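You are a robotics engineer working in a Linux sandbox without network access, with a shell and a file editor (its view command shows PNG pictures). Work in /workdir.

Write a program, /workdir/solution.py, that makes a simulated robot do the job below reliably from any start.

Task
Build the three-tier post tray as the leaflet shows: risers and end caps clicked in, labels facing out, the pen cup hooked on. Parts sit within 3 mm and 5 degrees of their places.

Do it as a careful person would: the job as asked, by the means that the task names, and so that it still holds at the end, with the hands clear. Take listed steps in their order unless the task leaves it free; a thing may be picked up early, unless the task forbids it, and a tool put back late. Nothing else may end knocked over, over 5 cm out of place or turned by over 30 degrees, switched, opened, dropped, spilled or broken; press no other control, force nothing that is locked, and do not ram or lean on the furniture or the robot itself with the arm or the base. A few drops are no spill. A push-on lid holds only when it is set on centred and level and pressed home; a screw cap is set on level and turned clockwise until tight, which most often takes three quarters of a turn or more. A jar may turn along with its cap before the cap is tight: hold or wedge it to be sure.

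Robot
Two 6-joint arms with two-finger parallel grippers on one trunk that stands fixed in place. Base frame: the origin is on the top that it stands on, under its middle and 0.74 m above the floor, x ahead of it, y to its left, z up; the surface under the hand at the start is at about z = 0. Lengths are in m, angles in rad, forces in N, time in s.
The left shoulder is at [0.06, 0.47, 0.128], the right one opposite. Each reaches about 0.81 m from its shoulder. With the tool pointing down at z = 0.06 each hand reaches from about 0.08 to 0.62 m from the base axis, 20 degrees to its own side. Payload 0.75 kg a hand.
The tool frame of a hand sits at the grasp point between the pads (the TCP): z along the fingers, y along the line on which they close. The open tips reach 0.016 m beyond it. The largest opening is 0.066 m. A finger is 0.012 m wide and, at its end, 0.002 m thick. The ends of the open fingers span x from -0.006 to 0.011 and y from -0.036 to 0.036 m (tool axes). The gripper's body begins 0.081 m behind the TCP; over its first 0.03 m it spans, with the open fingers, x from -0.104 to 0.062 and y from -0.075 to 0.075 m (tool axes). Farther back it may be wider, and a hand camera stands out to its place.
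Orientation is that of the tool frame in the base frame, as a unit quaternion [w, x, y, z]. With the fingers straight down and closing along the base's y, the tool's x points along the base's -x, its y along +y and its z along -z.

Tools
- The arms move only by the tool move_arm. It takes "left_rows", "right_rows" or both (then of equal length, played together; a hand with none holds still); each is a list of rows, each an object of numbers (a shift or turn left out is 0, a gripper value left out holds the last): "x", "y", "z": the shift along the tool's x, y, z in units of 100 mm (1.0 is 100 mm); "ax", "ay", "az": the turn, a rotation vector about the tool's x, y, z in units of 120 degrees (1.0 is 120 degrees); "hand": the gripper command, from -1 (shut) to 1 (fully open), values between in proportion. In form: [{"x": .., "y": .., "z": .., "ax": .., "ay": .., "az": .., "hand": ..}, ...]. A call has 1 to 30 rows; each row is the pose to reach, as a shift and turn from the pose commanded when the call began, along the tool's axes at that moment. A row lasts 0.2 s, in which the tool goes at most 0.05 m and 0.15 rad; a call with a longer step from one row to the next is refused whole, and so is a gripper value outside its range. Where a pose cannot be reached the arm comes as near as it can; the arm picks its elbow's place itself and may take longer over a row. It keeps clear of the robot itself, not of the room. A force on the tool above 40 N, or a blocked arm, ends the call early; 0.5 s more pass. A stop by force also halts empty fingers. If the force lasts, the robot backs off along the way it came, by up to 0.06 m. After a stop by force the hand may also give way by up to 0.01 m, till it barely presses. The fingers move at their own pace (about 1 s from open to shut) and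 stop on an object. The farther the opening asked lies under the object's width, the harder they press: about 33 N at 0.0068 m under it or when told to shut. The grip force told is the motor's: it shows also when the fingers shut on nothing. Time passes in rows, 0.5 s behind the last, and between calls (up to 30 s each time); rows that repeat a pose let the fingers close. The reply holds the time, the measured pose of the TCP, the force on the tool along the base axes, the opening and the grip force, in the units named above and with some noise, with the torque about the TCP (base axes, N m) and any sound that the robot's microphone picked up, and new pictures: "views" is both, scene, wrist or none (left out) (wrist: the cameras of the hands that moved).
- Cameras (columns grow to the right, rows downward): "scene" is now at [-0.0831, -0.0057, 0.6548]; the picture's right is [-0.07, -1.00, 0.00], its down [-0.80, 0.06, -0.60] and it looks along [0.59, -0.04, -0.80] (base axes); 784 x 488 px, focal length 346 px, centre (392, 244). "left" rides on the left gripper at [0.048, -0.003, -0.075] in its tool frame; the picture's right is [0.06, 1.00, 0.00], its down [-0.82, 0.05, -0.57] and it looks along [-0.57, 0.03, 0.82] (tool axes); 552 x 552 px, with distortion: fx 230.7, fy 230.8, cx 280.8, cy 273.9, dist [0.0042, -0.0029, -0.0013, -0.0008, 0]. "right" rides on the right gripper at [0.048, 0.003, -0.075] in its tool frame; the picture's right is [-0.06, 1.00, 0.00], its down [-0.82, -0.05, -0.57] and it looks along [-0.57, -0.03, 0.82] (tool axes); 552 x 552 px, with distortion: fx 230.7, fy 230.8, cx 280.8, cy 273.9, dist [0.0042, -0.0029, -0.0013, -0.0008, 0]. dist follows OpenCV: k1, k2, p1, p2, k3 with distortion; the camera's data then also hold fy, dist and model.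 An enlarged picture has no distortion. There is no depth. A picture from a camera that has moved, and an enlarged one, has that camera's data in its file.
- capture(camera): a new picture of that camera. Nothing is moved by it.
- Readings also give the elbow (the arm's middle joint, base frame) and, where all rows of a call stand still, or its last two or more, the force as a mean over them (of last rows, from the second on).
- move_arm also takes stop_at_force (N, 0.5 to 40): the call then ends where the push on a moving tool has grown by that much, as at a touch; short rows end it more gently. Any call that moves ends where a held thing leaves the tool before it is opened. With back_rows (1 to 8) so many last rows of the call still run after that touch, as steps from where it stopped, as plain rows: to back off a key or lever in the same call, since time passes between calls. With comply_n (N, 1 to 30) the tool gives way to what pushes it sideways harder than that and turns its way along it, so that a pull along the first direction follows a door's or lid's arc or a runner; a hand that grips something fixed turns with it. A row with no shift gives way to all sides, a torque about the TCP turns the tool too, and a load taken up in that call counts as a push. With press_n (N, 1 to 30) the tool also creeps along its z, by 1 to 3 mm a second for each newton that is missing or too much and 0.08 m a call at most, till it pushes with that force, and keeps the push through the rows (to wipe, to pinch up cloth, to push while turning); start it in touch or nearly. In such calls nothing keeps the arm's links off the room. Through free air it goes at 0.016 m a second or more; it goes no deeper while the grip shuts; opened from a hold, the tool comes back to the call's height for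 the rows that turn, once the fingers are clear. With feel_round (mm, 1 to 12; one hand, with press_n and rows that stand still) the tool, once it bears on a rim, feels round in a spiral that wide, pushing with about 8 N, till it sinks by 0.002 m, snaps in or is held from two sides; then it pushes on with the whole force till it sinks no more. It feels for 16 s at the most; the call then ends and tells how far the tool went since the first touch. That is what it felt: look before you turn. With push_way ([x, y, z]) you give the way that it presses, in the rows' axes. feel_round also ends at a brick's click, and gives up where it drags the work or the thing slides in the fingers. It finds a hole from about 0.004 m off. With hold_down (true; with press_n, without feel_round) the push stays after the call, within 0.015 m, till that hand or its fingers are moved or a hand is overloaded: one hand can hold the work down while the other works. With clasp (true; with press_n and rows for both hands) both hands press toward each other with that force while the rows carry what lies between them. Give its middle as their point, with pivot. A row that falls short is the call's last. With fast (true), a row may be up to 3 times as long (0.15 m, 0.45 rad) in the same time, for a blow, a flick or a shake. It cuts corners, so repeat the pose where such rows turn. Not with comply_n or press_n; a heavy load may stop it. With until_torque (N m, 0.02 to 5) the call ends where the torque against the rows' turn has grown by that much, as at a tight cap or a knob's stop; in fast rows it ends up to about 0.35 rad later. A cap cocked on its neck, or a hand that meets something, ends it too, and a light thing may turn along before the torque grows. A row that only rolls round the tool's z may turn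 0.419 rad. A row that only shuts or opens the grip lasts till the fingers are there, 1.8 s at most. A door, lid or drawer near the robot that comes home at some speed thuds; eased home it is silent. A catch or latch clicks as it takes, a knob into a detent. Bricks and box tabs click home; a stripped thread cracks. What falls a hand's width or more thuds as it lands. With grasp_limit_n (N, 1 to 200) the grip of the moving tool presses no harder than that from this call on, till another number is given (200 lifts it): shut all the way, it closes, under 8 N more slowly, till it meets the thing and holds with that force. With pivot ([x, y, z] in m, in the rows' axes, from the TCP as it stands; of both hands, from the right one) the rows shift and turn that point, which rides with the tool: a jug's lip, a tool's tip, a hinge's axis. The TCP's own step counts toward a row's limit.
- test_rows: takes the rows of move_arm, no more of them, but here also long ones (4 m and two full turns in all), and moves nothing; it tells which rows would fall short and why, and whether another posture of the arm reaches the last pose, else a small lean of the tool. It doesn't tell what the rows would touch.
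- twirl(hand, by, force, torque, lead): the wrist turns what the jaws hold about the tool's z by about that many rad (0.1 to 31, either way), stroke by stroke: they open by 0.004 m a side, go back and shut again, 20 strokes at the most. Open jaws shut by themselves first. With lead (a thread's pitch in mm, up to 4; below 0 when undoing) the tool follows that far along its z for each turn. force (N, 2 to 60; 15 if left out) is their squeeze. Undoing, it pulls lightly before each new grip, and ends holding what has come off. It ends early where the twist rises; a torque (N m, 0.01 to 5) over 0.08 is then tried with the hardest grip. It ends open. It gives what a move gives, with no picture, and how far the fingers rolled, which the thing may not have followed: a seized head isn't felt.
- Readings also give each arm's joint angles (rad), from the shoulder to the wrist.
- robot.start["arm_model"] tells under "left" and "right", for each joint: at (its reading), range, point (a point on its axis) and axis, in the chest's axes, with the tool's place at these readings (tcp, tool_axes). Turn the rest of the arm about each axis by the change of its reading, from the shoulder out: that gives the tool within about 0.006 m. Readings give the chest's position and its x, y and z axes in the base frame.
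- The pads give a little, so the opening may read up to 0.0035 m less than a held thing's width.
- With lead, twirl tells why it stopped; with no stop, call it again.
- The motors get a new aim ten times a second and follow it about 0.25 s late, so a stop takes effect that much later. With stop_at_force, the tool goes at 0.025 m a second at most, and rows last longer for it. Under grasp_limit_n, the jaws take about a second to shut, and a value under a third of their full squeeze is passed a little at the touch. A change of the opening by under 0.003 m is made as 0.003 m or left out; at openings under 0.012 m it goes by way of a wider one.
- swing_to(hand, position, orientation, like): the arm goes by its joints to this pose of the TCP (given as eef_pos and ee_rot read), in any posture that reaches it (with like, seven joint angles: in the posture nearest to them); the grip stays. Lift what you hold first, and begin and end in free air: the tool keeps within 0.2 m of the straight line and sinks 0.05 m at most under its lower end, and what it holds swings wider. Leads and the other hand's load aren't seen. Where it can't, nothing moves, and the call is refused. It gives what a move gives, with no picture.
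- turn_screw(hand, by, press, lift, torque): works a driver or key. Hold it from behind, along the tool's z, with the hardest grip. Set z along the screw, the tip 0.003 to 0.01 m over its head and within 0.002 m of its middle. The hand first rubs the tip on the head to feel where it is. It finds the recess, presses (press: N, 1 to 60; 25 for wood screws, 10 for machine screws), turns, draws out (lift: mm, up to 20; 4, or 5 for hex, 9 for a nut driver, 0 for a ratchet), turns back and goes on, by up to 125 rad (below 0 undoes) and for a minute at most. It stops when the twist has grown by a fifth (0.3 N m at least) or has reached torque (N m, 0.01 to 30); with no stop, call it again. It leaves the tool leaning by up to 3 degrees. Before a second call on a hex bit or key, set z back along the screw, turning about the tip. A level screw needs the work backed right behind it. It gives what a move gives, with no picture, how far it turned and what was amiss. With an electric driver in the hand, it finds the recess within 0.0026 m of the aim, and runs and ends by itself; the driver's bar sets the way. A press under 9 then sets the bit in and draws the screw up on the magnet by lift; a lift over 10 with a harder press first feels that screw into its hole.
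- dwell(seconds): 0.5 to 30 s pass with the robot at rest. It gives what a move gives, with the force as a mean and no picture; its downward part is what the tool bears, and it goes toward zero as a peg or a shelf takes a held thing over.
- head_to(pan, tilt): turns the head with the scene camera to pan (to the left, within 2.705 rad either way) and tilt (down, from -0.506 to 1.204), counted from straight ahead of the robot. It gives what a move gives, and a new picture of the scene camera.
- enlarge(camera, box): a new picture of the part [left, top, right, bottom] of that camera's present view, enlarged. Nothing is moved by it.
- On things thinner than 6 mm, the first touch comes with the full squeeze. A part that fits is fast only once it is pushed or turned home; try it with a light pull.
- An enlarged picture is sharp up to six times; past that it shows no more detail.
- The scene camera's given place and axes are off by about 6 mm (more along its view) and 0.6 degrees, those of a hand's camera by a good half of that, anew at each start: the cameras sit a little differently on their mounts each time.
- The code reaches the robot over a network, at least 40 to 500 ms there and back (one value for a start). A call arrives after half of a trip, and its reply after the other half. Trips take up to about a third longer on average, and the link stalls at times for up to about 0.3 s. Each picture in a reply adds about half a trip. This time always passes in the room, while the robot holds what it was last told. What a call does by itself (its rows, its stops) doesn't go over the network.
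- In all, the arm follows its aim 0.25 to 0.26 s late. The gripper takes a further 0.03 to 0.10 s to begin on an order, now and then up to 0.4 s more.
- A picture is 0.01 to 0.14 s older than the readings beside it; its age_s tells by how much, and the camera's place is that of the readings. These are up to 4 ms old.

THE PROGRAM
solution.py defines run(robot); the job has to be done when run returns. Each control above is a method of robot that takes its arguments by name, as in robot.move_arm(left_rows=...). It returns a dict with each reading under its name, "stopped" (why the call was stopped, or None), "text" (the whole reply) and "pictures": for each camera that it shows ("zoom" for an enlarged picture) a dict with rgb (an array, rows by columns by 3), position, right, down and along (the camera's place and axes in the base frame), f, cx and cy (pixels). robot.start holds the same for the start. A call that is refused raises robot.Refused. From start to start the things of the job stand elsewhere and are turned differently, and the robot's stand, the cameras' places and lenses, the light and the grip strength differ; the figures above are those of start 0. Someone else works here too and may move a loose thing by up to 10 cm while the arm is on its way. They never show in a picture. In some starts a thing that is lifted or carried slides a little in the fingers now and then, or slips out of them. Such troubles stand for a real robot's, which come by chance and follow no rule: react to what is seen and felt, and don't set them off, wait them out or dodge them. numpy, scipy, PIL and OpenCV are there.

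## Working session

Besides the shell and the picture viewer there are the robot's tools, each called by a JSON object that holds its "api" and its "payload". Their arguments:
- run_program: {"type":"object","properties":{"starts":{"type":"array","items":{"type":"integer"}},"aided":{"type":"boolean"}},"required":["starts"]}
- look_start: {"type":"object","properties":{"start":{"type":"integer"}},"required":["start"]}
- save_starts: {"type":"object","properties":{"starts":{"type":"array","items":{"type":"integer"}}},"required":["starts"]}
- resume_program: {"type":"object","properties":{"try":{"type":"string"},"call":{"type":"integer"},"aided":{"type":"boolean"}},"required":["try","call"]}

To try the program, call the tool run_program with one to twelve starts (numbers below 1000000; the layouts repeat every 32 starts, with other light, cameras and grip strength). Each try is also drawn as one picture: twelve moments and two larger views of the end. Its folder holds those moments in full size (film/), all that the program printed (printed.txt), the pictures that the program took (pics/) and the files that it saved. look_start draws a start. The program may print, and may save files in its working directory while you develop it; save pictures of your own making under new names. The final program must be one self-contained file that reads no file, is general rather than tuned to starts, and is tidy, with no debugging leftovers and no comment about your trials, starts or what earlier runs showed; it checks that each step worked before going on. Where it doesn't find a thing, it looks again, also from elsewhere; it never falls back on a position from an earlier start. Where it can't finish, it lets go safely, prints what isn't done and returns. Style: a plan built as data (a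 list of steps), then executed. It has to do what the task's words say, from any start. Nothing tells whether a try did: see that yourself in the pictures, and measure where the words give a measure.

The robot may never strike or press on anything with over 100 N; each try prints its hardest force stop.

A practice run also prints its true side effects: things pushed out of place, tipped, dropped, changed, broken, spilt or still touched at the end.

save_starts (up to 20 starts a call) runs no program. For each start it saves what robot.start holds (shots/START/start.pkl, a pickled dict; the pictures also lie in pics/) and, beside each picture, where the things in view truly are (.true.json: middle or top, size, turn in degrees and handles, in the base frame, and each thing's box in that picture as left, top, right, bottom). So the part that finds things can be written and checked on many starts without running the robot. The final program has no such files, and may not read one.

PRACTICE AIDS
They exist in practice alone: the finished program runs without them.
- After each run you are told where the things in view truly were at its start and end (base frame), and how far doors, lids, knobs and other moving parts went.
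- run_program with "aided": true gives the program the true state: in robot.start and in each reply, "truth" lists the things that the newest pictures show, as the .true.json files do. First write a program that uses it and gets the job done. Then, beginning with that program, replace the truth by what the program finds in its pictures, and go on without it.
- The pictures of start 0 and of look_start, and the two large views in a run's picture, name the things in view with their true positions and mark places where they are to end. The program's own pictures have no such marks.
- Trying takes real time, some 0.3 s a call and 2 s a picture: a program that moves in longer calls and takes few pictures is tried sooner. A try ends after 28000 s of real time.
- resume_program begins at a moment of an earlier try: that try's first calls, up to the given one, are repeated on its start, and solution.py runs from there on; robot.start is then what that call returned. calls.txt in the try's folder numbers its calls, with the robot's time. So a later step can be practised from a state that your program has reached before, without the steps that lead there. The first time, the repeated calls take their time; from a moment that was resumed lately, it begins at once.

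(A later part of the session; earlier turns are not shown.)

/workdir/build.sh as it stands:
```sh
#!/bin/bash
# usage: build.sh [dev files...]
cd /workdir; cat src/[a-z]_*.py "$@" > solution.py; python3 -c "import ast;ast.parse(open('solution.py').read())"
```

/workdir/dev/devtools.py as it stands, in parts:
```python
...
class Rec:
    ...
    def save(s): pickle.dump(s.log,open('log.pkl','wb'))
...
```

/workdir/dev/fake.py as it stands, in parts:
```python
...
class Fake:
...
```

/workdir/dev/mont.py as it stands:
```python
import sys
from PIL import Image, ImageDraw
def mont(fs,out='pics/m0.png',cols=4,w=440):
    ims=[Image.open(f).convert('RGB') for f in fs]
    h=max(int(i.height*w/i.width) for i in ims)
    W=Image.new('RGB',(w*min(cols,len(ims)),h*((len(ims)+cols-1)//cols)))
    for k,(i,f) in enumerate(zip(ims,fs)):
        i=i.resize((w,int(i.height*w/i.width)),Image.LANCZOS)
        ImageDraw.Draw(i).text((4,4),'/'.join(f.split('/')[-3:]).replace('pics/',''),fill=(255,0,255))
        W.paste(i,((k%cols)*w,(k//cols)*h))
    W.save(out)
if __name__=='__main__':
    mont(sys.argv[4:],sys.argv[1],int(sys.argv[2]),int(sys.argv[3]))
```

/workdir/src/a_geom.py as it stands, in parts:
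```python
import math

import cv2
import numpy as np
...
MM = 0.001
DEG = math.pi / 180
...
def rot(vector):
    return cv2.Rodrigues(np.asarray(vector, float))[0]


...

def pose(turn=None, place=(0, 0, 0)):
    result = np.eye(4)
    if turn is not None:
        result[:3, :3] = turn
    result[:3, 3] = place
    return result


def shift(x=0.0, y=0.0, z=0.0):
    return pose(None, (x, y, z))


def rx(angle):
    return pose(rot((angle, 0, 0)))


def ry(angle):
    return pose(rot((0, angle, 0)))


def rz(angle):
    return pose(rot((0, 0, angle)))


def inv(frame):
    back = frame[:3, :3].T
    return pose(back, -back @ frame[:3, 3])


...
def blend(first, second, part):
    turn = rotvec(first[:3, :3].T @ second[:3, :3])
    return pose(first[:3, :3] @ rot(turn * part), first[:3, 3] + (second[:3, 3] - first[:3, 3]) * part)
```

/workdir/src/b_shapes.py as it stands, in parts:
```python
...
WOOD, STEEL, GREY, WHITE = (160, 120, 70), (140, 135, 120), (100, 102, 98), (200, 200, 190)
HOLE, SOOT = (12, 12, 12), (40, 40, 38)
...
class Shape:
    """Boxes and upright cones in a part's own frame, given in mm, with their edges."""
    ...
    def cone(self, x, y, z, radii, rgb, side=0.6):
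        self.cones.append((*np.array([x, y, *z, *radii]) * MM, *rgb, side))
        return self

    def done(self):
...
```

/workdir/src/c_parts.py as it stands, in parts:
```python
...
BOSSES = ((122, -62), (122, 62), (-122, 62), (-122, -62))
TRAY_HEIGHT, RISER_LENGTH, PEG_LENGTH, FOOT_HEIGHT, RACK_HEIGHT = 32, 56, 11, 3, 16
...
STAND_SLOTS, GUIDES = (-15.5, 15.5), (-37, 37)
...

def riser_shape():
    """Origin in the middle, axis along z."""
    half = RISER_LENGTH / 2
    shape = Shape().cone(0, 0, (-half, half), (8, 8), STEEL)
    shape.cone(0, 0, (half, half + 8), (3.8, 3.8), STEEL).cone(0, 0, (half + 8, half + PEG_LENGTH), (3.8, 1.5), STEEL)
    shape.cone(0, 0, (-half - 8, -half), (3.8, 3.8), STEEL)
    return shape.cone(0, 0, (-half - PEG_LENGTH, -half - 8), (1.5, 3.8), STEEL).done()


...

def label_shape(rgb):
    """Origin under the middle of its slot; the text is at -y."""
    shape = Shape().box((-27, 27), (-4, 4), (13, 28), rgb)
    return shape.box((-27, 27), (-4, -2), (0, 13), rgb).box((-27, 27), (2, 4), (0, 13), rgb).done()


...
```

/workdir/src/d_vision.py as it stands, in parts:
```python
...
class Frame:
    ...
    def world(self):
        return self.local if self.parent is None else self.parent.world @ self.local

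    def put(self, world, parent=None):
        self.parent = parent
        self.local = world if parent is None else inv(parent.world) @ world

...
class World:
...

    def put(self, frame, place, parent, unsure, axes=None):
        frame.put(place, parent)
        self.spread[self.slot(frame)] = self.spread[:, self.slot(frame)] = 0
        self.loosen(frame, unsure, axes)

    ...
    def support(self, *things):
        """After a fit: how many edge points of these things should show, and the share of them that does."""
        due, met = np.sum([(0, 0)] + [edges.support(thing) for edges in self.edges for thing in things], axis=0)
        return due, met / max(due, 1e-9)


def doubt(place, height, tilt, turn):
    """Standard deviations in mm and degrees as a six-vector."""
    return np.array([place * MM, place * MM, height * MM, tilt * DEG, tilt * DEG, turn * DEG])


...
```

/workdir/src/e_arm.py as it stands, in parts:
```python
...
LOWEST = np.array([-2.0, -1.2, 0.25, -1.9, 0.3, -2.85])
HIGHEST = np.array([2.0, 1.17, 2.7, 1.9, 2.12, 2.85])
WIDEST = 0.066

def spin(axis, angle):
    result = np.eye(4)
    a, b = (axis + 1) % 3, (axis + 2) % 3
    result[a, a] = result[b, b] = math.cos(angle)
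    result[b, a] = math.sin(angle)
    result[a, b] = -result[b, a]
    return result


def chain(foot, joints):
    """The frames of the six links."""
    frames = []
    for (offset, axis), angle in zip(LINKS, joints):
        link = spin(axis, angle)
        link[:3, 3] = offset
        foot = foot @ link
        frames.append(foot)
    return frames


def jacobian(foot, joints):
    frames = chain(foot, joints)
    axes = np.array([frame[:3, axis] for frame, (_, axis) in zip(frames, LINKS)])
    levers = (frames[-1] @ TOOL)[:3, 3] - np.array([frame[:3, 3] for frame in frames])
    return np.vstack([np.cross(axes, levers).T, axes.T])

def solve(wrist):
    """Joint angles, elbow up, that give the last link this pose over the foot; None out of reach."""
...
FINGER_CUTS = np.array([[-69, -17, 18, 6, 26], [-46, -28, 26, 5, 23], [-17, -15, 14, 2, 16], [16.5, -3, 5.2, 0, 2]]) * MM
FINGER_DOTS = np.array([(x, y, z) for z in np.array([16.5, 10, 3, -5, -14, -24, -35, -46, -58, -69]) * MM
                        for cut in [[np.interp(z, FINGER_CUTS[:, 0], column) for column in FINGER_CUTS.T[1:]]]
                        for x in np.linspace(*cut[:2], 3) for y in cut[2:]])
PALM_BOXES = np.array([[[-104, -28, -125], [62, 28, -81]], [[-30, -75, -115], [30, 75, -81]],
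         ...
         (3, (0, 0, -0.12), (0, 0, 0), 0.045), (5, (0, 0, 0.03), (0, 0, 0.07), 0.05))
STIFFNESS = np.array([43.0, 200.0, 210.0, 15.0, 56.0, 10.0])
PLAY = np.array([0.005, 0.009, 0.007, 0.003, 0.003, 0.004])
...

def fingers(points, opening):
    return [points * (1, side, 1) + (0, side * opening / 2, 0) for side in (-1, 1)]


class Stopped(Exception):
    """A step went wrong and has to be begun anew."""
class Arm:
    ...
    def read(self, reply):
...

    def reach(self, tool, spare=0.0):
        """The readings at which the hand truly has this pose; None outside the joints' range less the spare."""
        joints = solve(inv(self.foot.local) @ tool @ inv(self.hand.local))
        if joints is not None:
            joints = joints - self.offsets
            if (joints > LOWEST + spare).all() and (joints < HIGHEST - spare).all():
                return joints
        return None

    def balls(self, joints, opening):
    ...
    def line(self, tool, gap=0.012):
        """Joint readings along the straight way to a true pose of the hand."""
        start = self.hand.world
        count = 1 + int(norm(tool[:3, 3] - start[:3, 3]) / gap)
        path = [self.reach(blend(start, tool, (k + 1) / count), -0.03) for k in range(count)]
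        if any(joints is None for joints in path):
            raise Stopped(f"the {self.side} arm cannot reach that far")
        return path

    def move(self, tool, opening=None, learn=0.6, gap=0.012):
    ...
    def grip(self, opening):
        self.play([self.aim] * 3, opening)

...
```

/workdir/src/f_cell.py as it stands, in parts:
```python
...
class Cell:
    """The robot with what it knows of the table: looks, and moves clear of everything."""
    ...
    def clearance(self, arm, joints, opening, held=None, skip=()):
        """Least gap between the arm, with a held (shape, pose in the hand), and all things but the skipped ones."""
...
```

{"api": "run_program", "payload": {"starts": [4]}}

```text
start 4: the program ran to its end; ended at 176 s after 159 calls; force stops 0; side effects: none; picture: runs/009_start4/film.png
truly, at the start (base frame, m): black bottom tray middle [0.309, 0.106, 0.018], turned -4.0 degrees; blue middle tray middle [0.416, 0.369, 0.016], turned -92.0 degrees; orange top tray middle [0.504, -0.324, 0.016], turned -78.0 degrees; green label middle [0.334, -0.117, 0.014], turned -153.0 degrees; yellow label middle [0.16, -0.115, 0.014], turned 82.0 degrees; red label middle [0.195, -0.334, 0.014], turned 69.0 degrees; white divider middle [0.258, -0.25, 0.027], turned 0.0 degrees; white divider middle [0.289, -0.25, 0.027], turned 0.0 degrees; grey pen cup middle [0.557, -0.042, 0.035], turned 84.0 degrees; silver riser middle [0.283, 0.473, 0.044], turned -90.0 degrees; silver riser middle [0.283, 0.428, 0.044], turned -90.0 degrees; silver riser middle [0.283, 0.383, 0.044], turned -90.0 degrees; silver riser middle [0.283, 0.338, 0.044], turned -90.0 degrees; silver riser middle [0.283, 0.293, 0.044], turned -90.0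 degrees; silver riser middle [0.283, 0.248, 0.044], turned -90.0 degrees; silver riser middle [0.235, 0.473, 0.044], turned -90.0 degrees
truly, at the end (base frame, m): black bottom tray middle [0.309, 0.106, 0.018], turned -4.0 degrees; blue middle tray middle [0.416, 0.37, 0.016], turned -92.0 degrees; orange top tray middle [0.504, -0.324, 0.016], turned -78.0 degrees; green label middle [0.334, -0.117, 0.014], turned -153.0 degrees; yellow label middle [0.16, -0.115, 0.014], turned 82.0 degrees; red label middle [0.195, -0.334, 0.014], turned 69.0 degrees; white divider middle [0.258, -0.25, 0.027], turned 0.0 degrees; white divider middle [0.289, -0.25, 0.027], turned 0.0 degrees; grey pen cup middle [0.557, -0.042, 0.035], turned 84.0 degrees; silver riser middle [0.283, 0.473, 0.044], turned -90.0 degrees; silver riser middle [0.283, 0.428, 0.044], turned -90.0 degrees; silver riser middle [0.171, 0.228, 0.008], turned -155.0 degrees; silver riser middle [0.374, 0.225, 0.019], turned 133.0 degrees; silver riser middle [0.426, 0.035, 0.063], turned -99.0 degrees; silver riser middle [0.183, 0.052, 0.064], turned -116.0 degrees; silver riser middle [0.235, 0.473, 0.044], turned -90.0 degrees
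(0.19174625901694078))] (array([-16.86,  12.09, -21.34]), 4.483258265152058)
hover [(np.float64(13.040000000000001), np.float64(0.39206614663614014)), (np.float64(117.04576825077991), np.float64(0.2668226371266579))] [ 16.12   1.99   0.51 -12.97  22.11 -27.16]
   settle 2 [0.28 0.86 0.66]
[(np.float64(17.919999999999998), np.float64(0.4175033735250968))]
   settle 1 [ 0.89 -0.56 -0.89]
[(np.float64(28.15999999999999), np.float64(0.5261882012026893))] [ 0.89  0.38 -1.28  0.01 -0.08 -0.1 ]
grip 0.0144 33.0
[(np.float64(19.91999999999999), np.float64(0.48818053157221875))] [-1.48 -0.1   0.9  -0.12  1.14  0.17] 0.0146
[(np.float64(19.519999999999992), np.float64(0.5375867482127359)), (np.float64(95.58435922025902), np.float64(0.2876946221674892))]
   settle 1 [ 0.16 -0.26  0.78]
[(np.float64(18.719999999999995), np.float64(0.552184369104464)), (np.float64(96.38104856940708), np.float64(0.31785949412429715))]
(array([ 0.28, -0.25, 16.66]), 0.2640937615053278)
[(np.float64(22.959999999999997), np.float64(0.6043343861949799))] (array([ 0.52, -0.35, 16.43]), 0.7075663256256786)
[(np.float64(273.73218487949526), np.float64(0.4768930349525891)), (np.float64(2.0), np.float64(0.741712828117328))] (array([ 0.49, -0.59, 16.23]), 0.7611649306150667)
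   settle 1 [-0.04  0.2  -1.33]
10 (array([ 0.72,  3.06, 10.96]), 0.1516650777590855) [ 1.2 -0.9  6.4]
7 (array([ 2.45, -0.47, 10.74]), 1.2918762307159628) [1.1 0.6 9.2]
4 (array([ 2.67, -1.06, 10.65]), 1.4482582973147646) [ 0.6  0.6 13.9]
0 (array([ 4.76, -5.55,  9.07]), 2.287639035198162) [ 1.4 -0.1 15.1]
-4 (array([ 5.68, -8.44,  8.13]), 2.964274004841312) [ 0.9 -2.  16.6]
[(np.float64(19.519999999999992), np.float64(0.15846328717302718))] (array([ 5.82, -8.05,  8.27]), 2.9033977274881)
F 5 (array([ 5.55, -8.03,  8.05]), 2.6181376316485814) [ 1.9 -1.8 11.5] 0.0146
F 10 (array([ 4.94, -7.78,  7.84]), 2.277184251672329) [ 1.  -0.1 15.7] 0.0146
F 15 (array([ 4.28, -7.22,  6.07]), 1.9083615110809347) [ 2.8 -3.8 20.1] 0.0146
F 20 (array([ 2.01, -3.64,  1.71]), 0.7296047038974662) [ 3.6 -4.8 20.3] 0.0146
F 25 (array([-1.92,  3.75, -5.52]), 1.1120230828449467) [ 0.7 -2.9 19.6] 0.0146
F 30 (array([ -4.42,   8.85, -11.99]), 2.3983942498312634) [ 1.5 -1.3 20.9] 0.0146
[(np.float64(19.519999999999992), np.float64(0.18167798114310912))] (array([ -3.74,   8.36, -11.85]), 2.347763514236331)
   #155 t=170 heard: thud
[(np.float64(13.520000000000001), np.float64(0.12835659683654094))] (array([ -3.22,   8.19, -12.88]), 2.3337843329737153)
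```

```bash
cd /workdir; sed 's/np.float64//g; s/array//g; s/\([0-9]\.[0-9][0-9]\)[0-9]*/\1/g' runs/009_start4/printed.txt | head -70
```

```text
[((115.72), (0.85)), ((112.50), (0.76))]
[((364.31), (0.67)), ((178.24), (0.89))] [((338.74), (0.80)), ((321.80), (0.78))]
fingers 0.84 [ 0.56 -0.19 -2.82 -0.    0.1  -0.28]
fingers 0.95 [ 0.68  1.9  -2.91 -0.04 -0.27 -0.14]
hover [((13.36), (0.52)), ((62.0), (0.31))] [ 11.73   1.43   0.15  -7.29  18.88 -28.63]
   settle 3 [ 0.46 -0.28 -0.97]
[((18.87), (0.54))]
   settle 2 [-0.54  1.04 -0.44]
[((27.83), (0.57))] [-1.41 -0.61  0.12 -0.04 -0.53 -0.14]
grip 0.01 32.9
[((18.71), (0.55))] [ 1.23 -0.22 -0.69 -0.65  0.49  0.7 ] 0.01
[((18.24), (0.50)), ((123.72), (0.68))]
   settle 2 [0.14 0.66 0.16]
[((18.63), (0.52)), ((119.25), (0.64))]
(([ 0.35,  0.69, 16.19]), 0.13)
[((26.31), (0.58))] (([ 0.84, -0.09, 14.86]), 0.28)
[((164.30), (0.67)), ((0.0), (0.0))] (([ 0.8 , -0.08, 14.83]), 0.27)
   settle 0 [ 0.78 -0.03  1.83]
10 (([ 0.56, -0.98, 10.13]), 0.27) [ 0.2 -0.9  2.1]
7 (([ 0.79, -1.18,  8.64]), 0.25) [-0.6 -0.4  2. ]
4 (([ 0.64, -0.6 ,  6.13]), 0.23) [0.4 0.1 2.8]
0 (([ 0.51, -1.05,  2.38]), 0.25) [0.6 0.2 2.5]
-4 (([ 0.66, -1.17, -0.24]), 0.25) [0.1 0.3 6.4]
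[((19.03), (0.58))] (([ 0.32, -1.08,  0.11]), 0.08)
F 5 (([-0.16, -0.4 ,  0.15]), 0.13) [-0.1  1.2  4.5] 0.01
F 10 (([-0.45, -0.46,  0.17]), 0.16) [ 0.6 -3.3  7.6] 0.01
F 15 (([-0.7 ,  0.06, -0.16]), 0.11) [ 1.9 -5.5 14.4] 0.01
F 20 (([-1.27,  1.2 , -0.58]), 0.35) [ 1.4 -4.1 17.1] 0.01
F 25 (([-2.39,  3.84, -4.58]), 1.22) [ 1.6 -4.2 20. ] 0.01
F 30 (([ -3.24,   6.06, -10.57]), 2.03) [ 2.8 -7.4 20.8] 0.01
[((18.63), (0.08))] (([-2.55,  6.42, -9.38]), 1.99)
[((13.36), (0.25))] (([ -4.33,   9.31, -10.1 ]), 3.72)
hover [((19.75), (0.65)), ((52.88), (0.48))] [  6.69   2.47  -0.32  -9.56  21.78 -35.17]
   settle 1 [-0.19 -1.01  0.89]
[((27.91), (0.59))]
   settle 2 [ 0.1  -1.24  1.11]
[((36.4), (0.53))] [ 1.61  0.66  0.74 -0.31  0.24 -0.75]
grip 0.01 33.3
[((27.36), (0.66))] [-1.84  0.14  0.5   1.1   0.93  0.25] 0.01
[((27.59), (0.66)), ((92.94), (0.80))]
   settle 4 [-0.31  0.43 -1.1 ]
[((27.2), (0.65)), ((95.37), (0.78))]
(([-0.79,  0.17, 15.62]), 0.10)
[((12.8), (0.31))] (([-0.45, -0.27, 15.47]), 0.34)
[((345.81), (0.64)), ((1.68), (0.45))] (([-0.5 , -0.24, 15.58]), 0.34)
   settle 5 [ 0.26 -1.94 -0.61]
10 (([ 1.2 , -0.18, 10.76]), 0.24) [ 3.7 -4.4  0.8]
7 (([-0.12, -0.06,  6.98]), 0.18) [ 1.6 -1.9  1.9]
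4 (([-0.35,  0.03,  4.11]), 0.03) [-1.6  3.4  1. ]
0 (([ 0.75, -0.77,  1.71]), 0.47) [ 1.  -2.   6.6]
-4 (([ 1.89, -1.98,  1.63]), 0.99) [-0.3 -0.1  8.8]
[((26.79), (0.48))] (([ 2.08, -1.69,  1.64]), 0.79)
F 5 (([ 1.56, -1.37,  1.56]), 0.59) [-1.5  0.7  6.2] 0.01
F 10 (([0.5 , 0.17, 1.17]), 0.05) [-1.2  0.8 12. ] 0.01
   #81 t=88 heard: snap
F 15 (([-0.2 ,  0.72,  0.09]), 0.32) [-0.7 -0.5 16.8] 0.01
F 20 (([-0.96,  0.99, -4.01]), 0.64) [ 1.3 -2.3 19.6] 0.01
F 25 (([ -3.14,   3.47, -11.59]), 1.75) [ 3.7 -4.9 20.4] 0.01
F 30 (([ -7.55,   7.64, -24.63]), 3.74) [ 4.7 -6.4 18.3] 0.01
[((22.79), (0.06))] (([ -8.09,   9.39, -23.6 ]), 4.18)
[((23.35), (0.31))] (([ -7.38,   7.42, -19.7 ]), 5.28)
hover [((19.75), (0.57)), ((75.78), (0.33))] [  8.26   2.37  -2.11 -12.34  26.68 -32.76]
   settle 1 [-0.09 -0.31  0.17]
[((29.75), (0.51))]
   settle 1 [ 0.58 -0.4  -0.11]
[((36.96), (0.55))] [ 0.61  0.01 -0.31 -0.    0.08  0.24]
grip 0.01 32.6
[((27.19), (0.64))] [ 0.03 -0.17  0.54 -0.69  0.67 -0.09] 0.01
[((27.19), (0.66)), ((120.81), (0.69))]
   settle 1 [ 0.72  0.54 -0.91]
```

```bash
cd /workdir; sed 's/np.float64//g; s/array//g; s/\([0-9]\.[0-9][0-9]\)[0-9]*/\1/g' runs/009_start4/printed.txt | sed -n 71,90p; ls runs/009_start4/*.jpg | xargs -n1 basename | tr '\n' ' '; cd runs/009_start4; python3 ../../dev/mont.py ../../pics/m0.png 4 440 $(ls ov*.jpg | sed -n '1,12p')
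```

```text
[((27.19), (0.65)), ((123.65), (0.65))]
(([ 0.46,  0.36, 15.06]), 0.30)
[((13.20), (0.14))] (([ 0.58,  0.3 , 14.91]), 0.33)
[((326.77), (0.61)), ((2.88), (0.52))] (([ 0.48,  0.36, 15.11]), 0.35)
   settle 2 [-0.3   0.23 -0.33]
10 (([ 2.21, -0.16, 10.18]), 0.09) [-1.2  0.8  2.5]
7 (([ 2.82, -0.67, 10.09]), 0.36) [0.2 0.6 6.2]
4 (([ 4.55, -2.16, 10.15]), 1.04) [ 1.2 -0.5  9.2]
0 (([ 5.61, -2.82, 10.22]), 1.42) [-1.8  0.9 10. ]
-4 (([ 7.31, -4.46,  9.98]), 2.18) [-0.8 -0.3 11.7]
[((27.19), (0.48))] (([ 7.14, -4.01, 10.18]), 2.29)
F 5 (([ 5.33, -2.8 ,  9.94]), 1.78) [ 4.  -1.5 10. ] 0.01
F 10 (([ 4.11, -1.84,  9.74]), 1.58) [ 2.8 -1.8 15.2] 0.01
F 15 (([-1.3 ,  0.93,  5.55]), 0.17) [ 0.1  0.8 20.9] 0.01
F 20 (([-13.16,   9.43, -15.71]), 3.48) [-1.1  1.8 15.9] 0.01
F 25 (([-13.5 ,   9.37, -16.36]), 3.50) [-0.9  2.1 19.2] 0.01
F 30 (([-16.06,  11.14, -20.53]), 4.37) [ 0.   1.2 22.2] 0.01
[((24.4), (0.10))] (([-15.7 ,  11.82, -20.69]), 4.24)
[((20.23), (0.19))] (([-16.86,  12.09, -21.34]), 4.48)
hover [((13.04), (0.39)), ((117.04), (0.26))] [ 16.12   1.99   0.51 -12.97  22.11 -27.16]
ov0005_0.jpg ov0006_0.jpg ov0007_0.jpg ov0011_0.jpg ov0015_0.jpg ov0019_0.jpg ov0022_0.jpg ov0024_0.jpg ov0027_0.jpg ov0028_0.jpg ov0029_0.jpg ov0035_0.jpg ov0043_0.jpg ov0046_0.jpg ov0048_0.jpg ov0050_0.jpg ov0054_0.jpg ov0057_0.jpg ov0059_0.jpg ov0064_0.jpg ov0065_0.jpg ov0066_0.jpg ov0078_0.jpg ov0086_0.jpg ov0089_0.jpg ov0091_0.jpg ov0093_0.jpg ov0095_0.jpg ov0098_0.jpg ov0100_0.jpg ov0102_0.jpg ov0103_0.jpg ov0104_0.jpg ov0112_0.jpg ov0120_0.jpg ov0123_0.jpg ov0125_0.jpg ov0128_0.jpg ov0130_0.jpg ov0133_0.jpg ov0135_0.jpg ov0137_0.jpg ov0138_0.jpg ov0139_0.jpg ov0146_0.jpg ov0154_0.jpg ov0157_0.jpg ov0159_0.jpg 
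```

View /workdir/pics/m0.png

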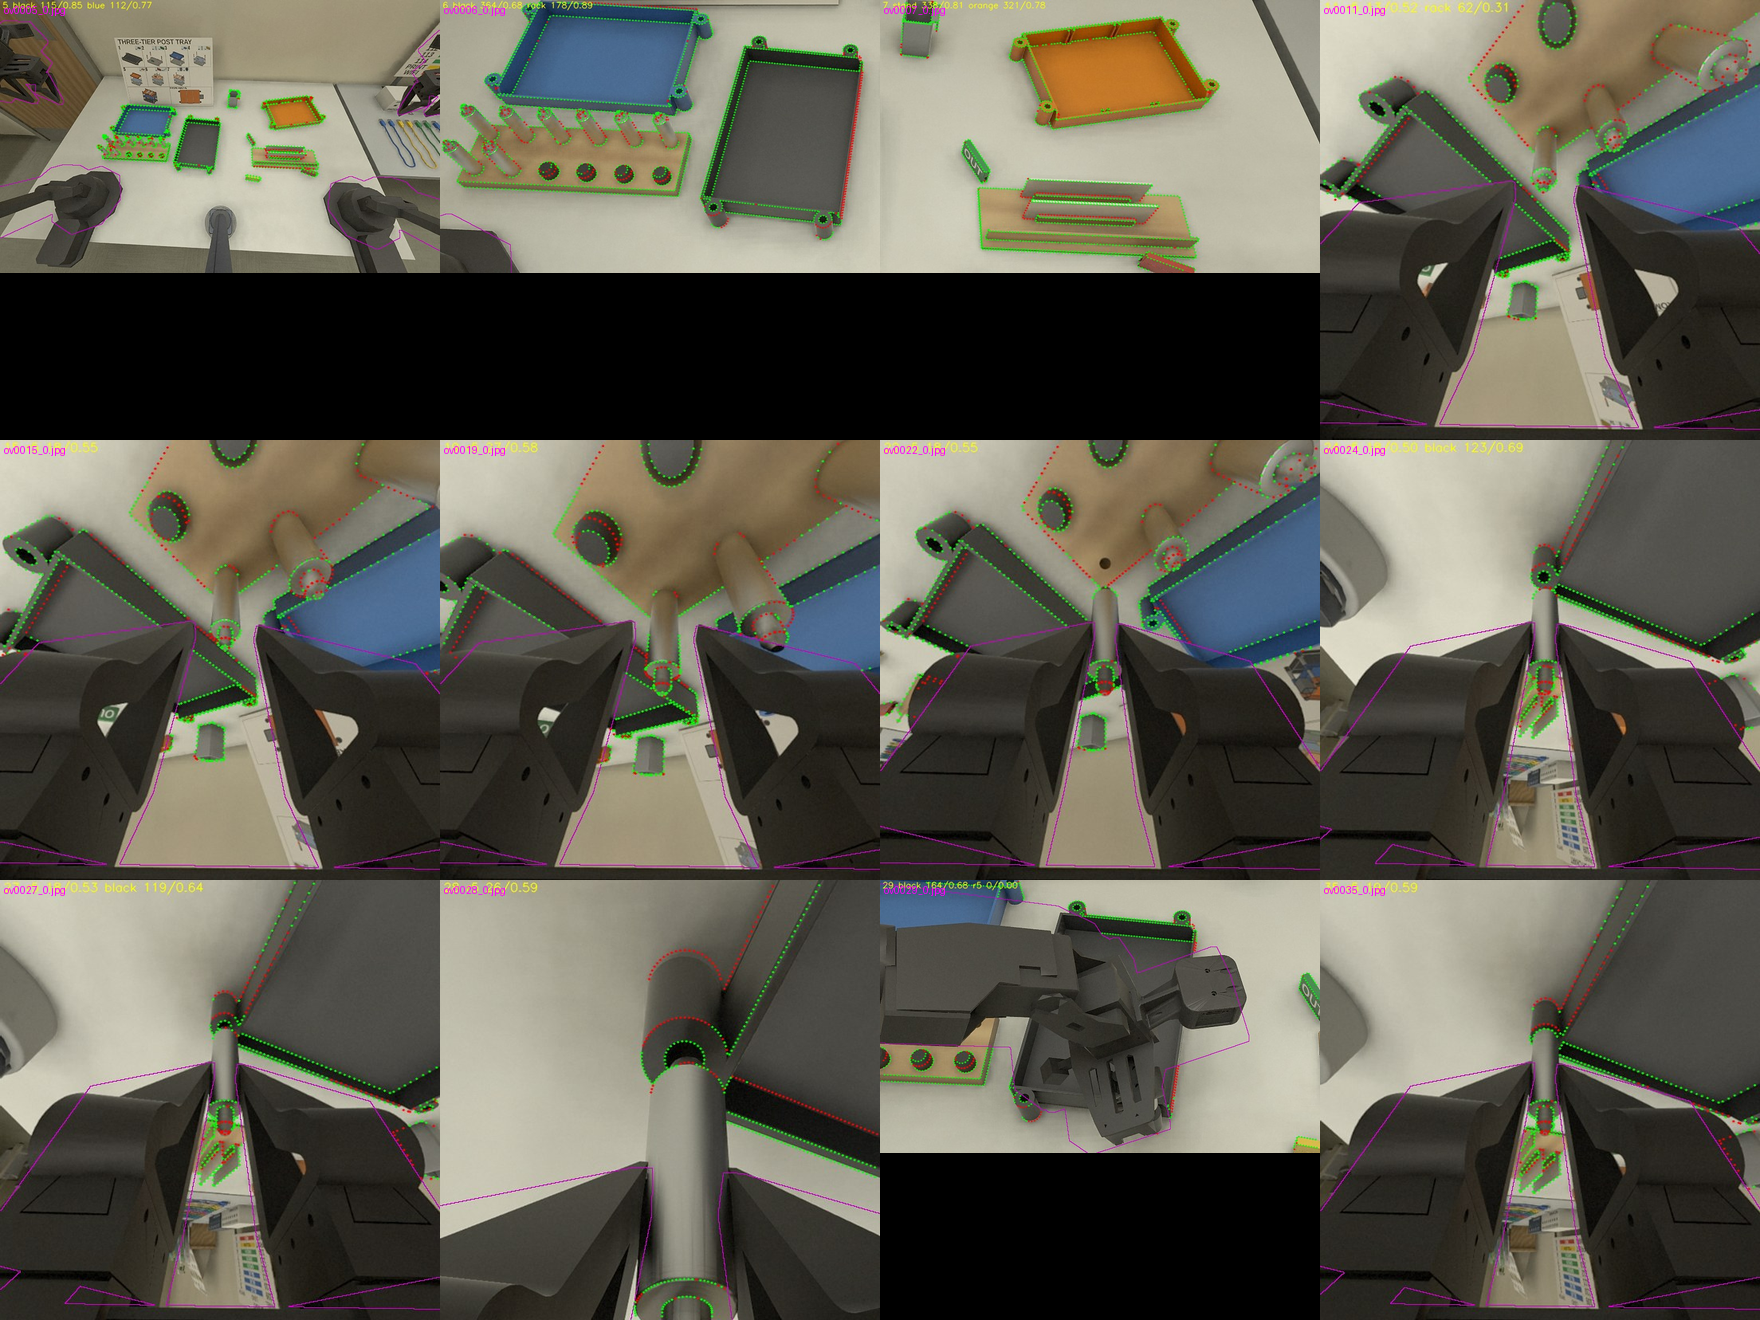

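```bash
cd /workdir; ls runs/009_start4/pics | grep png | sed -n 1,24p | tr '\n' ' '; python3 - <<'E'
from PIL import Image
import glob
fs=sorted(glob.glob('runs/009_start4/pics/*.png'))
import numpy as np
ims=[]
for f,box in ((fs[10],(200,150,500,350)),(fs[11],(330,60,552,208)),(fs[19],(200,120,440,280)),(fs[23],(180,100,420,260))):
    im=Image.open(f).convert('RGB').crop(box).resize((720,480),Image.BICUBIC);ims.append((255*(np.array(im)/255)**.7).astype('u1'))
Image.fromarray(np.vstack([np.hstack(ims[:2]),np.hstack(ims[2:])])).save('pics/m0.png')
E
```

```text
000_left.png 000_right.png 000_scene.png 006_scene.png 007_zoom.png 008_zoom.png 009_left.png 010_right.png 013_left.png 017_left.png 022_left.png 026_left.png 028_left.png 032_left.png 033_zoom.png 034_zoom.png 041_left.png 050_left.png 054_left.png 057_left.png 059_left.png 064_left.png 068_left.png 070_left.png 
```

View /workdir/pics/m0.png

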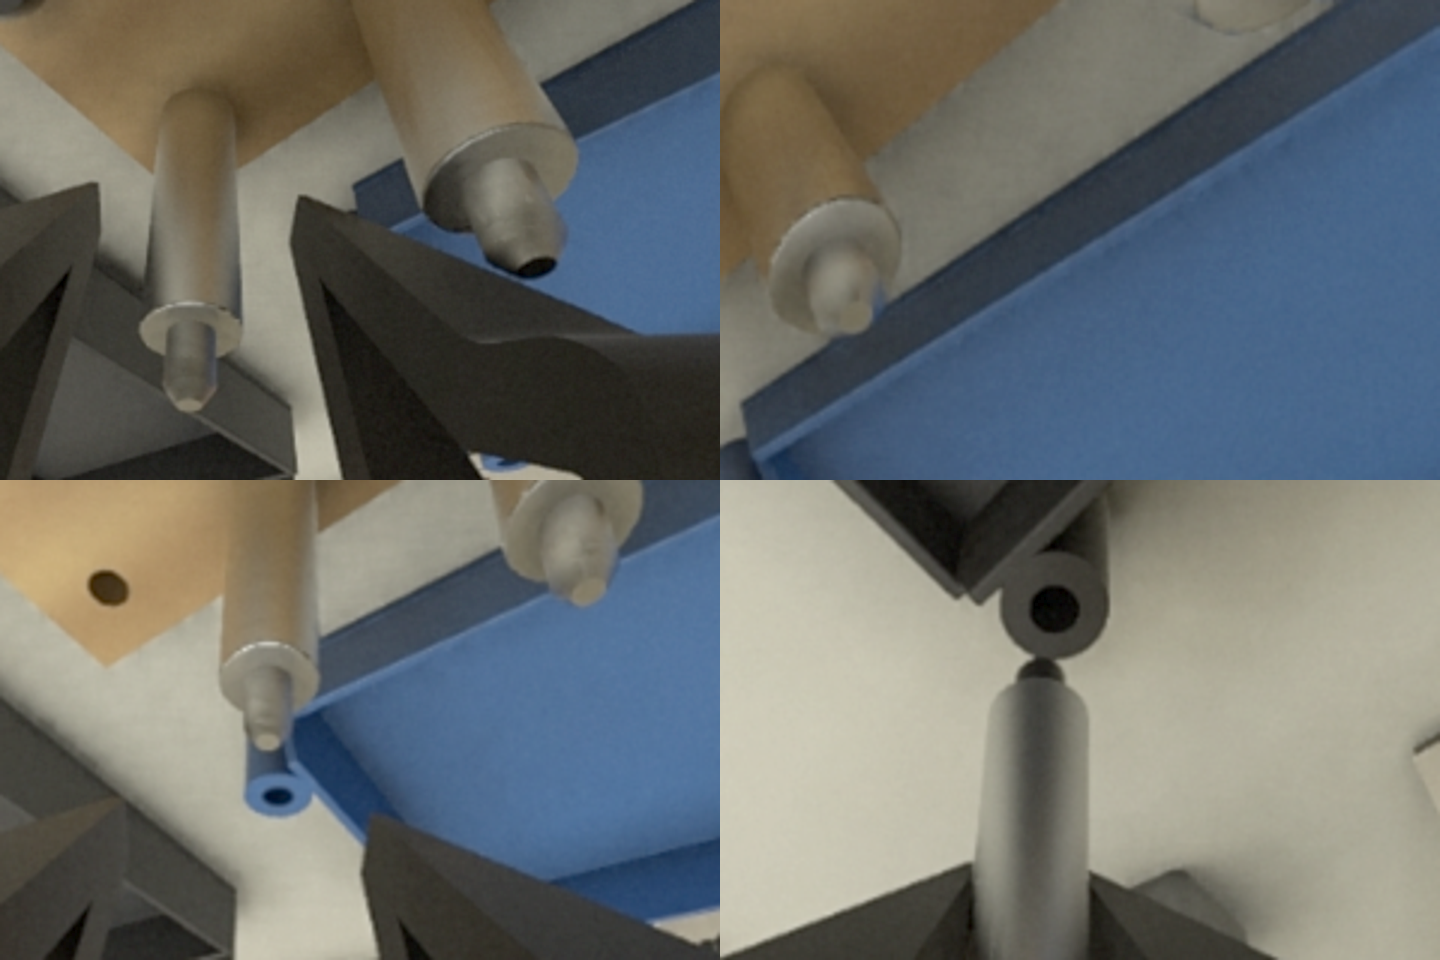

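```bash
cd /workdir; python3 - <<'E'
s=open('src/c_parts.py').read()
a=s.index('def riser_shape');b=s.index('def label_shape')
s=s[:a]+'''def peg(shape, root, way, rgb):
    neck, tip = root + way * (PEG_LENGTH - 3), root + way * PEG_LENGTH
    shape.cone(0, 0, (root, neck)[::way], (3.9, 3.9), rgb)
    return shape.cone(0, 0, (neck, tip)[::way], (3.9, 1.9)[::way], rgb)


def riser_shape():
    """Origin in the middle, axis along z."""
    half = RISER_LENGTH / 2
    return peg(peg(Shape().cone(0, 0, (-half, half), (8, 8), STEEL), half, 1, STEEL), -half, -1, STEEL).done()


def cap_shape():
    """Origin where the peg leaves the head."""
    shape = Shape().cone(0, 0, (0, 10.5), (10, 10), SOOT).cone(0, 0, (10.5, 15.5), (10, 7), SOOT)
    return peg(shape, 0, -1, SOOT).done()


'''+s[b:]
s+='''

@dataclass
class Kind:
    """How a kind of part is held and fitted. Lengths in mm.

    holds: grasp point, heading of the closing line less 90 degrees, width, and how much worse the hold is.
    turns: motions that map the part on itself. keys: points that have to meet their seat, within slack (x, y).
    entry: the way from first touch to home. push: force (N) through the grip.
    """

    name: str
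    holds: list
    turns: list
    keys: list
    slack: tuple
    entry: float
    push: float
    tilt: float = 0.0


SPINS = [rz(k * 15 * DEG) for k in range(24)]
TRAY = Kind("tray", [((0, -78.5, 17), 0, 3, 0), ((0, 78.5, 23), 0, 3, 0), ((-111.5, 0, 23), 90, 3, 0.4),
                     ((111.5, 0, 23), 90, 3, 0.4)], [rz(0)], [(x, y, 0) for x, y in BOSSES], (1.3, 1.3), PEG_LENGTH, 5)
RISER = Kind("riser", [((0, 0, 16), 0, 16, 0)], SPINS + [turn @ rx(math.pi) for turn in SPINS],
             [(0, 0, -RISER_LENGTH / 2 - PEG_LENGTH)], (0.9, 0.9), PEG_LENGTH, 13, 0.5)
CAP = Kind("cap", [((0, 0, 6), 0, 20, 0)], SPINS, [(0, 0, -PEG_LENGTH)], (0.9, 0.9), PEG_LENGTH, 13, 0.4)
LABEL = Kind("label", [((0, 0, 21), 0, 8, 0), ((0, 0, 19), 90, 54, 1.5)], [rz(0)], [(-27, 0, 0), (27, 0, 0)],
             (1.5, 0.7), 13, 13, 0.2)
DIVIDER = Kind("divider", [((0, 0, 35), 90, 3, 0)], [rz(0), rz(math.pi)], [(0, -76, 0), (0, 76, 0)], (1.2, 0.8), 29, 5)
CUP = Kind("cup", [((0, 0, 58), 0, 51, 0), ((20.3, 0, 62), 90, 2, 0.3), ((0, -24.5, 62), 0, 2, 0.4),
                   ((0, 24.5, 62), 0, 2, 0.4)], [rz(0)], [(-29, -18, 51.5), (-29, 18, 51.5)], (0.9, 1.5), 16, 0)


class Part(Frame):
    def __init__(self, name, kind, shape):
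        super().__init__(name, np.eye(4), None, shape, kind is RISER)
        self.kind = kind
'''
open('src/c_parts.py','w').write(s)
s=open('src/a_geom.py').read()
s=s.replace('import math\n','import math\nfrom dataclasses import dataclass\n',1)
s=s.replace('''def rx(angle):
    return pose(rot((angle, 0, 0)))


def ry(angle):
    return pose(rot((0, angle, 0)))


def rz(angle):
    return pose(rot((0, 0, angle)))
''','''def spin(axis, angle):
    result = np.eye(4)
    a, b = (axis + 1) % 3, (axis + 2) % 3
    result[a, a] = result[b, b] = math.cos(angle)
    result[b, a] = math.sin(angle)
    result[a, b] = -result[b, a]
    return result


def rx(angle):
    return spin(0, angle)


def ry(angle):
    return spin(1, angle)


def rz(angle):
    return spin(2, angle)


def place(x=0.0, y=0.0, z=0.0, turn=0.0):
    """A level pose from mm and degrees."""
    return shift(x * MM, y * MM, z * MM) @ rz(turn * DEG)
''')
s=s.replace('''def pose(turn=None, place=(0, 0, 0)):''','''def pose(turn=None, origin=(0, 0, 0)):''').replace('result[:3, 3] = place\n','result[:3, 3] = origin\n')
open('src/a_geom.py','w').write(s)
s=open('src/d_vision.py').read()
s=s.replace('def put(self, frame, place, parent, unsure, axes=None):\n        frame.put(place, parent)','def put(self, frame, where, parent, unsure, axes=None):\n        frame.put(where, parent)')
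s=s.replace('def doubt(place, height, tilt, turn):','def doubt(level, height, tilt, turn):').replace('[place * MM, place * MM, height','[level * MM, level * MM, height')
s=s.replace('return due, met / max(due, 1e-9)','return float(due), float(met / max(due, 1e-9))')
open('src/d_vision.py','w').write(s)
s=open('src/e_arm.py').read()
a=s.index('def spin(');b=s.index('def chain(')
s=s[:a]+s[b:]
s=s.replace('''FINGER_DOTS = np.array([(x, y, z) for z in np.array([16.5, 10, 3, -5, -14, -24, -35, -46, -58, -69]) * MM
                        for cut in [[np.interp(z, FINGER_CUTS[:, 0], column) for column in FINGER_CUTS.T[1:]]]
                        for x in np.linspace(*cut[:2], 3) for y in cut[2:]])''','''FINGER_DOTS = np.array([(x, y, z) for z in np.array([16.5, 11, 6, 0, -6, -12, -18, -26, -35, -46, -58, -69]) * MM
                        for cut in [[np.interp(z, FINGER_CUTS[:, 0], column) for column in FINGER_CUTS.T[1:]]]
                        for x in np.linspace(*cut[:2], 3 if z > 0.008 else 5) for y in cut[2:]])''')
s=s.replace('STIFFNESS = np.array([43.0, 200.0, 210.0, 15.0, 56.0, 10.0])','STIFFNESS = np.array([43.0, 200.0, 210.0, 15.0, 66.0, 10.0])')
s=s.replace('''def fingers(points''','''def strain(joints):
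    """How awkward a posture is."""
    margin = np.minimum(joints - LOWEST, HIGHEST - joints)
    return ((0.45 / (joints[2] - 0.19)) ** 2 + (0.3 / joints[4]) ** 2 + ((0.05 / margin) ** 2).sum() +
            0.15 * joints[3] ** 2 + 0.03 * joints[5] ** 2)


def fingers(points''')
s=s.replace('''    def reach(self, tool, spare=0.0):
        """The readings at which the hand truly has this pose; None outside the joints' range less the spare."""
        joints = solve(inv(self.foot.local) @ tool @ inv(self.hand.local))
        if joints is not None:
            joints = joints - self.offsets
            if (joints > LOWEST + spare).all() and (joints < HIGHEST - spare).all():
                return joints
        return None
''','''    def reacher(self, spare=0.0):
        """A function that gives the readings at which the hand truly has a pose, or None out of the joints' range."""
        foot, hand, offsets = inv(self.foot.local), inv(self.hand.local), self.offsets

        def reach(tool):
            joints = solve(foot @ tool @ hand)
            if joints is None:
                return None
            joints -= offsets
            return joints if (joints > LOWEST - spare).all() and (joints < HIGHEST + spare).all() else None

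        return reach

    def reach(self, tool):
        joints = self.reacher(0.04)(tool)
        if joints is None:
            raise Stopped(f"the {self.side} arm cannot reach that far")
        return joints
''')
s=s.replace('''        path = [self.reach(blend(start, tool, (k + 1) / count), -0.03) for k in range(count)]
        if any(joints is None for joints in path):
            raise Stopped(f"the {self.side} arm cannot reach that far")
        return path
''','''        return [self.reach(blend(start, tool, (k + 1) / count)) for k in range(count)]
''')
open('src/e_arm.py','w').write(s)
E
cat > src/g_grasp.py <<'E'

# ---------------------------------------------------------------- choosing grasps

HOVER = 0.035
TILTS = np.arange(-11, 12) * 0.1
SPREAD = 0.02


@dataclass
class Grasp:
    """An arm, the pose of its hand in a part's frame, and the part's width there."""

    arm: Arm
    tool: np.ndarray
    width: float
    start: np.ndarray = None
    end: np.ndarray = None
    cost: float = 0.0

    @property
    def opening(self):
        return min(self.width + SPREAD, WIDEST)


def postures(arm, options, tilt=0.0, lift=HOVER):
    """The (cost, tool pose, note) options that the arm reaches, also from above, with their strain, best first."""
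    reach, result = arm.reacher(), []
    for cost, tool, note in options:
        if tool[2, 2] > -0.42 or abs(tool[2, 1]) > 0.3:
            continue
        joints = reach(tool)
        above = None if joints is None else reach(shift(z=lift) @ tool)
        if above is not None:
            slant = math.atan2(-tool[2, 0], -tool[2, 2])
            cost += max(strain(joints), strain(above)) + (slant - tilt) ** 2 + 2 * min(slant, 0) ** 2
            result.append((cost, tool, note, joints, above))
    return sorted(result, key=lambda option: option[0])


def first_free(cell, arm, options, openings, skip=(), most=10):
    """The best of the postures in which the hand touches nothing, with a price on small gaps."""
    best = None
    for cost, tool, note, joints, above in options[:most]:
        if best and cost >= best[0]:
            break
        gap = cell.clearance(arm, joints, openings[0], skip=skip)
        for at, opening in [(joints, opening) for opening in openings[1:]] + [(above, openings[0])]:
            gap = gap if gap < 0.0012 else min(gap, cell.clearance(arm, at, opening, skip=skip))
        if gap >= 0.0012 and (not best or cost + 0.0012 / gap < best[0]):
            best = cost + 0.0012 / gap, tool, note
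    return best


def choose_grasp(cell, part, ends, entry=0.0, arms=None):
    """The best grasp to take a part from where it is to one of the (cost, pose) ends; None if there is none."""
    kind, choices = part.kind, []
    upright = abs(part.world[2, 2]) > 0.7
    for arm in arms or cell.arms:
        for point, turn, width, worse in kind.holds:
            for flip in (0, 180)[:1 if len(kind.turns) > 2 else 2]:
                for tilt in TILTS[::1 if upright and len(kind.turns) > 2 else 2]:
                    tool = place(*point, turn + flip) @ ry(math.pi - tilt)
                    starts = postures(arm, [(0, part.world @ t @ tool, t) for t in kind.turns], kind.tilt)
                    finals = starts and postures(arm, [(cost, end @ t @ tool, end) for cost, end in ends
                                                       for t in kind.turns], kind.tilt, entry + 0.015)
                    if finals:
                        choices.append((worse + starts[0][0] + finals[0][0], worse, Grasp(arm, tool, width * MM)))
    best = None
    for bound, worse, grasp in sorted(choices, key=lambda choice: choice[0])[:60]:
        if best and bound + 0.15 >= best.cost:
            break
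        arm = grasp.arm
        for back in np.array([0, 4, 8, 11, 13, 14.5]) * MM:
            tool = grasp.tool @ shift(z=-back)
            start = first_free(cell, arm, postures(arm, [(0, part.world @ t @ tool, t) for t in kind.turns], kind.tilt),
                               [grasp.opening])
            final = start and first_free(cell, arm, postures(arm, [
                (cost, end @ t @ tool, end) for cost, end in ends for t in kind.turns], kind.tilt, entry + 0.015),
                [grasp.opening, grasp.width + 0.004], [part])
            if final:
                cost = worse + start[0] + final[0] + (back / 0.025) ** 2
                if not best or cost < best.cost:
                    best = Grasp(arm, tool, grasp.width, start[2], final[2], cost)
                elif back > 0.005:
                    break
    return best
E
cat > dev/site.py <<'E'
import sys,runpy,pickle
sys.argv=['x'];M=runpy.run_path('/workdir/dev/fake.py');globals().update(M)
c=Cell(Fake(4));L,R=c.arms
def best(arm,kind,seat,holds=None):
    b=99
    for point,turn,width,worse in (holds or kind.holds):
        o=[(worse,seat@t@place(*point,turn+f)@ry(math.pi-tl),0) for t in kind.turns[:24] for f in (0,180)[:1+(len(kind.turns)<3)] for tl in TILTS[7::2]]
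        p=postures(arm,o,kind.tilt,kind.entry*MM+.015)
        if p: b=min(b,p[0][0])
    return b
for x in (210,240,270):
  for yaw in (-90,-45,-20,0,20):
    for y in (-20,20,60):
        S=place(x,y,3,yaw)
        r=[max(best(L,CAP,S@place(bx,by,208)) for bx,by in BOSSES),best(L,TRAY,S@place(z=88)),best(R,TRAY,S@place(z=176)),
           best(R,LABEL,S@place(0,-78.5,185),LABEL.holds[:1]),max(best(R,DIVIDER,S@place(g,0,179)) for g in GUIDES),best(R,CUP,S@place(136,0,141))]
        print(x,yaw,y,np.array(r),round(sum(r),1))
E
./build.sh dev/devtools.py dev/x3.py; time python3 dev/site.py
```

```text
Traceback (most recent call last):
  File "/workdir/dev/site.py", line 2, in <module>
    sys.argv=['x'];M=runpy.run_path('/workdir/dev/fake.py');globals().update(M)
                     ~~~~~~~~~~~~~~^^^^^^^^^^^^^^^^^^^^^^^^
  File "/workdir/dev/fake.py", line 4, in <module>
    M=runpy.run_path('/workdir/solution.py');globals().update({k:v for k,v in M.items() if not k.startswith('__')})
  File "/workdir/solution.py", line 354, in <module>
    class Part(Frame):
               ^^^^^
NameError: name 'Frame' is not defined

real	0m0.891s
user	0m0.738s
sys	0m0.114s
```

```bash
cd /workdir; mv src/c_parts.py src/d_parts.py; mv src/d_vision.py src/c_vision.py; mv dev/site.py dev/site_study.py; ./build.sh dev/devtools.py dev/x3.py; time python3 dev/site_study.py
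```

```text
210 -90 -20 [0.67 0.26 0.25 0.23 0.98 0.16] 2.6
210 -90 20 [0.55 0.21 0.33 0.27 1.87 0.19] 3.4
210 -90 60 [ 0.36  0.17  0.45  0.35 99.    0.23] 100.6
210 -45 -20 [0.68 0.25 0.23 0.23 0.45 0.3 ] 2.1
210 -45 20 [0.56 0.19 0.29 0.27 0.6  0.41] 2.3
210 -45 60 [0.36 0.17 0.38 0.36 0.83 0.64] 2.7
210 -20 -20 [0.62 0.22 0.26 0.28 0.35 0.55] 2.3
210 -20 20 [0.48 0.19 0.31 0.33 0.46 0.76] 2.5
210 -20 60 [0.34 0.17 0.43 0.47 0.67 0.92] 3.0
210 0 -20 [0.56 0.23 0.23 0.24 0.41 0.74] 2.4
210 0 20 [0.38 0.2  0.29 0.29 0.51 1.09] 2.8
210 0 60 [0.31 0.19 0.41 0.41 0.71 1.39] 3.4
210 20 -20 [0.44 0.25 0.22 0.21 0.5  0.81] 2.4
210 20 20 [0.33 0.23 0.29 0.26 0.72 1.18] 3.0
210 20 60 [0.27 0.22 0.38 0.35 0.94 1.73] 3.9
240 -90 -20 [0.78 0.27 0.26 0.24 1.01 0.17] 2.7
240 -90 20 [0.56 0.21 0.35 0.28 1.86 0.2 ] 3.5
240 -90 60 [ 0.4   0.18  0.47  0.37 99.    0.24] 100.7
240 -45 -20 [0.79 0.26 0.24 0.24 0.45 0.35] 2.3
240 -45 20 [0.56 0.21 0.31 0.3  0.64 0.52] 2.5
240 -45 60 [0.4  0.17 0.42 0.39 0.85 0.71] 3.0
240 -20 -20 [0.69 0.23 0.27 0.29 0.39 0.7 ] 2.6
240 -20 20 [0.56 0.19 0.33 0.37 0.48 0.83] 2.8
240 -20 60 [0.38 0.17 0.49 0.57 0.68 1.  ] 3.3
240 0 -20 [0.58 0.24 0.24 0.24 0.45 0.85] 2.6
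240 0 20 [0.44 0.2  0.31 0.3  0.59 1.26] 3.1
240 0 60 [0.33 0.19 0.44 0.43 0.76 1.52] 3.7
240 20 -20 [0.45 0.27 0.24 0.22 0.56 0.88] 2.6
240 20 20 [0.34 0.23 0.3  0.28 0.79 1.26] 3.2
240 20 60 [0.3  0.22 0.42 0.36 1.12 1.85] 4.3
270 -90 -20 [0.97 0.28 0.27 0.25 1.08 0.18] 3.0
270 -90 20 [0.6  0.22 0.38 0.3  1.88 0.22] 3.6
270 -90 60 [ 0.46  0.18  0.49  0.4  99.    0.26] 100.8
270 -45 -20 [0.97 0.28 0.26 0.26 0.47 0.44] 2.7
270 -45 20 [0.6  0.23 0.34 0.33 0.69 0.66] 2.9
270 -45 60 [0.45 0.19 0.49 0.45 0.9  0.75] 3.2
270 -20 -20 [0.85 0.25 0.27 0.3  0.42 0.79] 2.9
270 -20 20 [0.58 0.2  0.36 0.39 0.54 0.97] 3.0
270 -20 60 [0.44 0.18 0.59 0.7  0.71 1.09] 3.7
270 0 -20 [0.64 0.25 0.26 0.25 0.49 0.98] 2.9
270 0 20 [0.55 0.21 0.34 0.33 0.69 1.46] 3.6
270 0 60 [0.37 0.19 0.49 0.46 0.86 1.88] 4.3
270 20 -20 [0.55 0.27 0.26 0.23 0.69 1.05] 3.1
270 20 20 [0.38 0.24 0.33 0.3  0.92 1.43] 3.6
270 20 60 [0.32 0.21 0.48 0.38 1.25 2.11] 4.8
real	0m3.761s
user	0m3.401s
sys	0m0.127s
```

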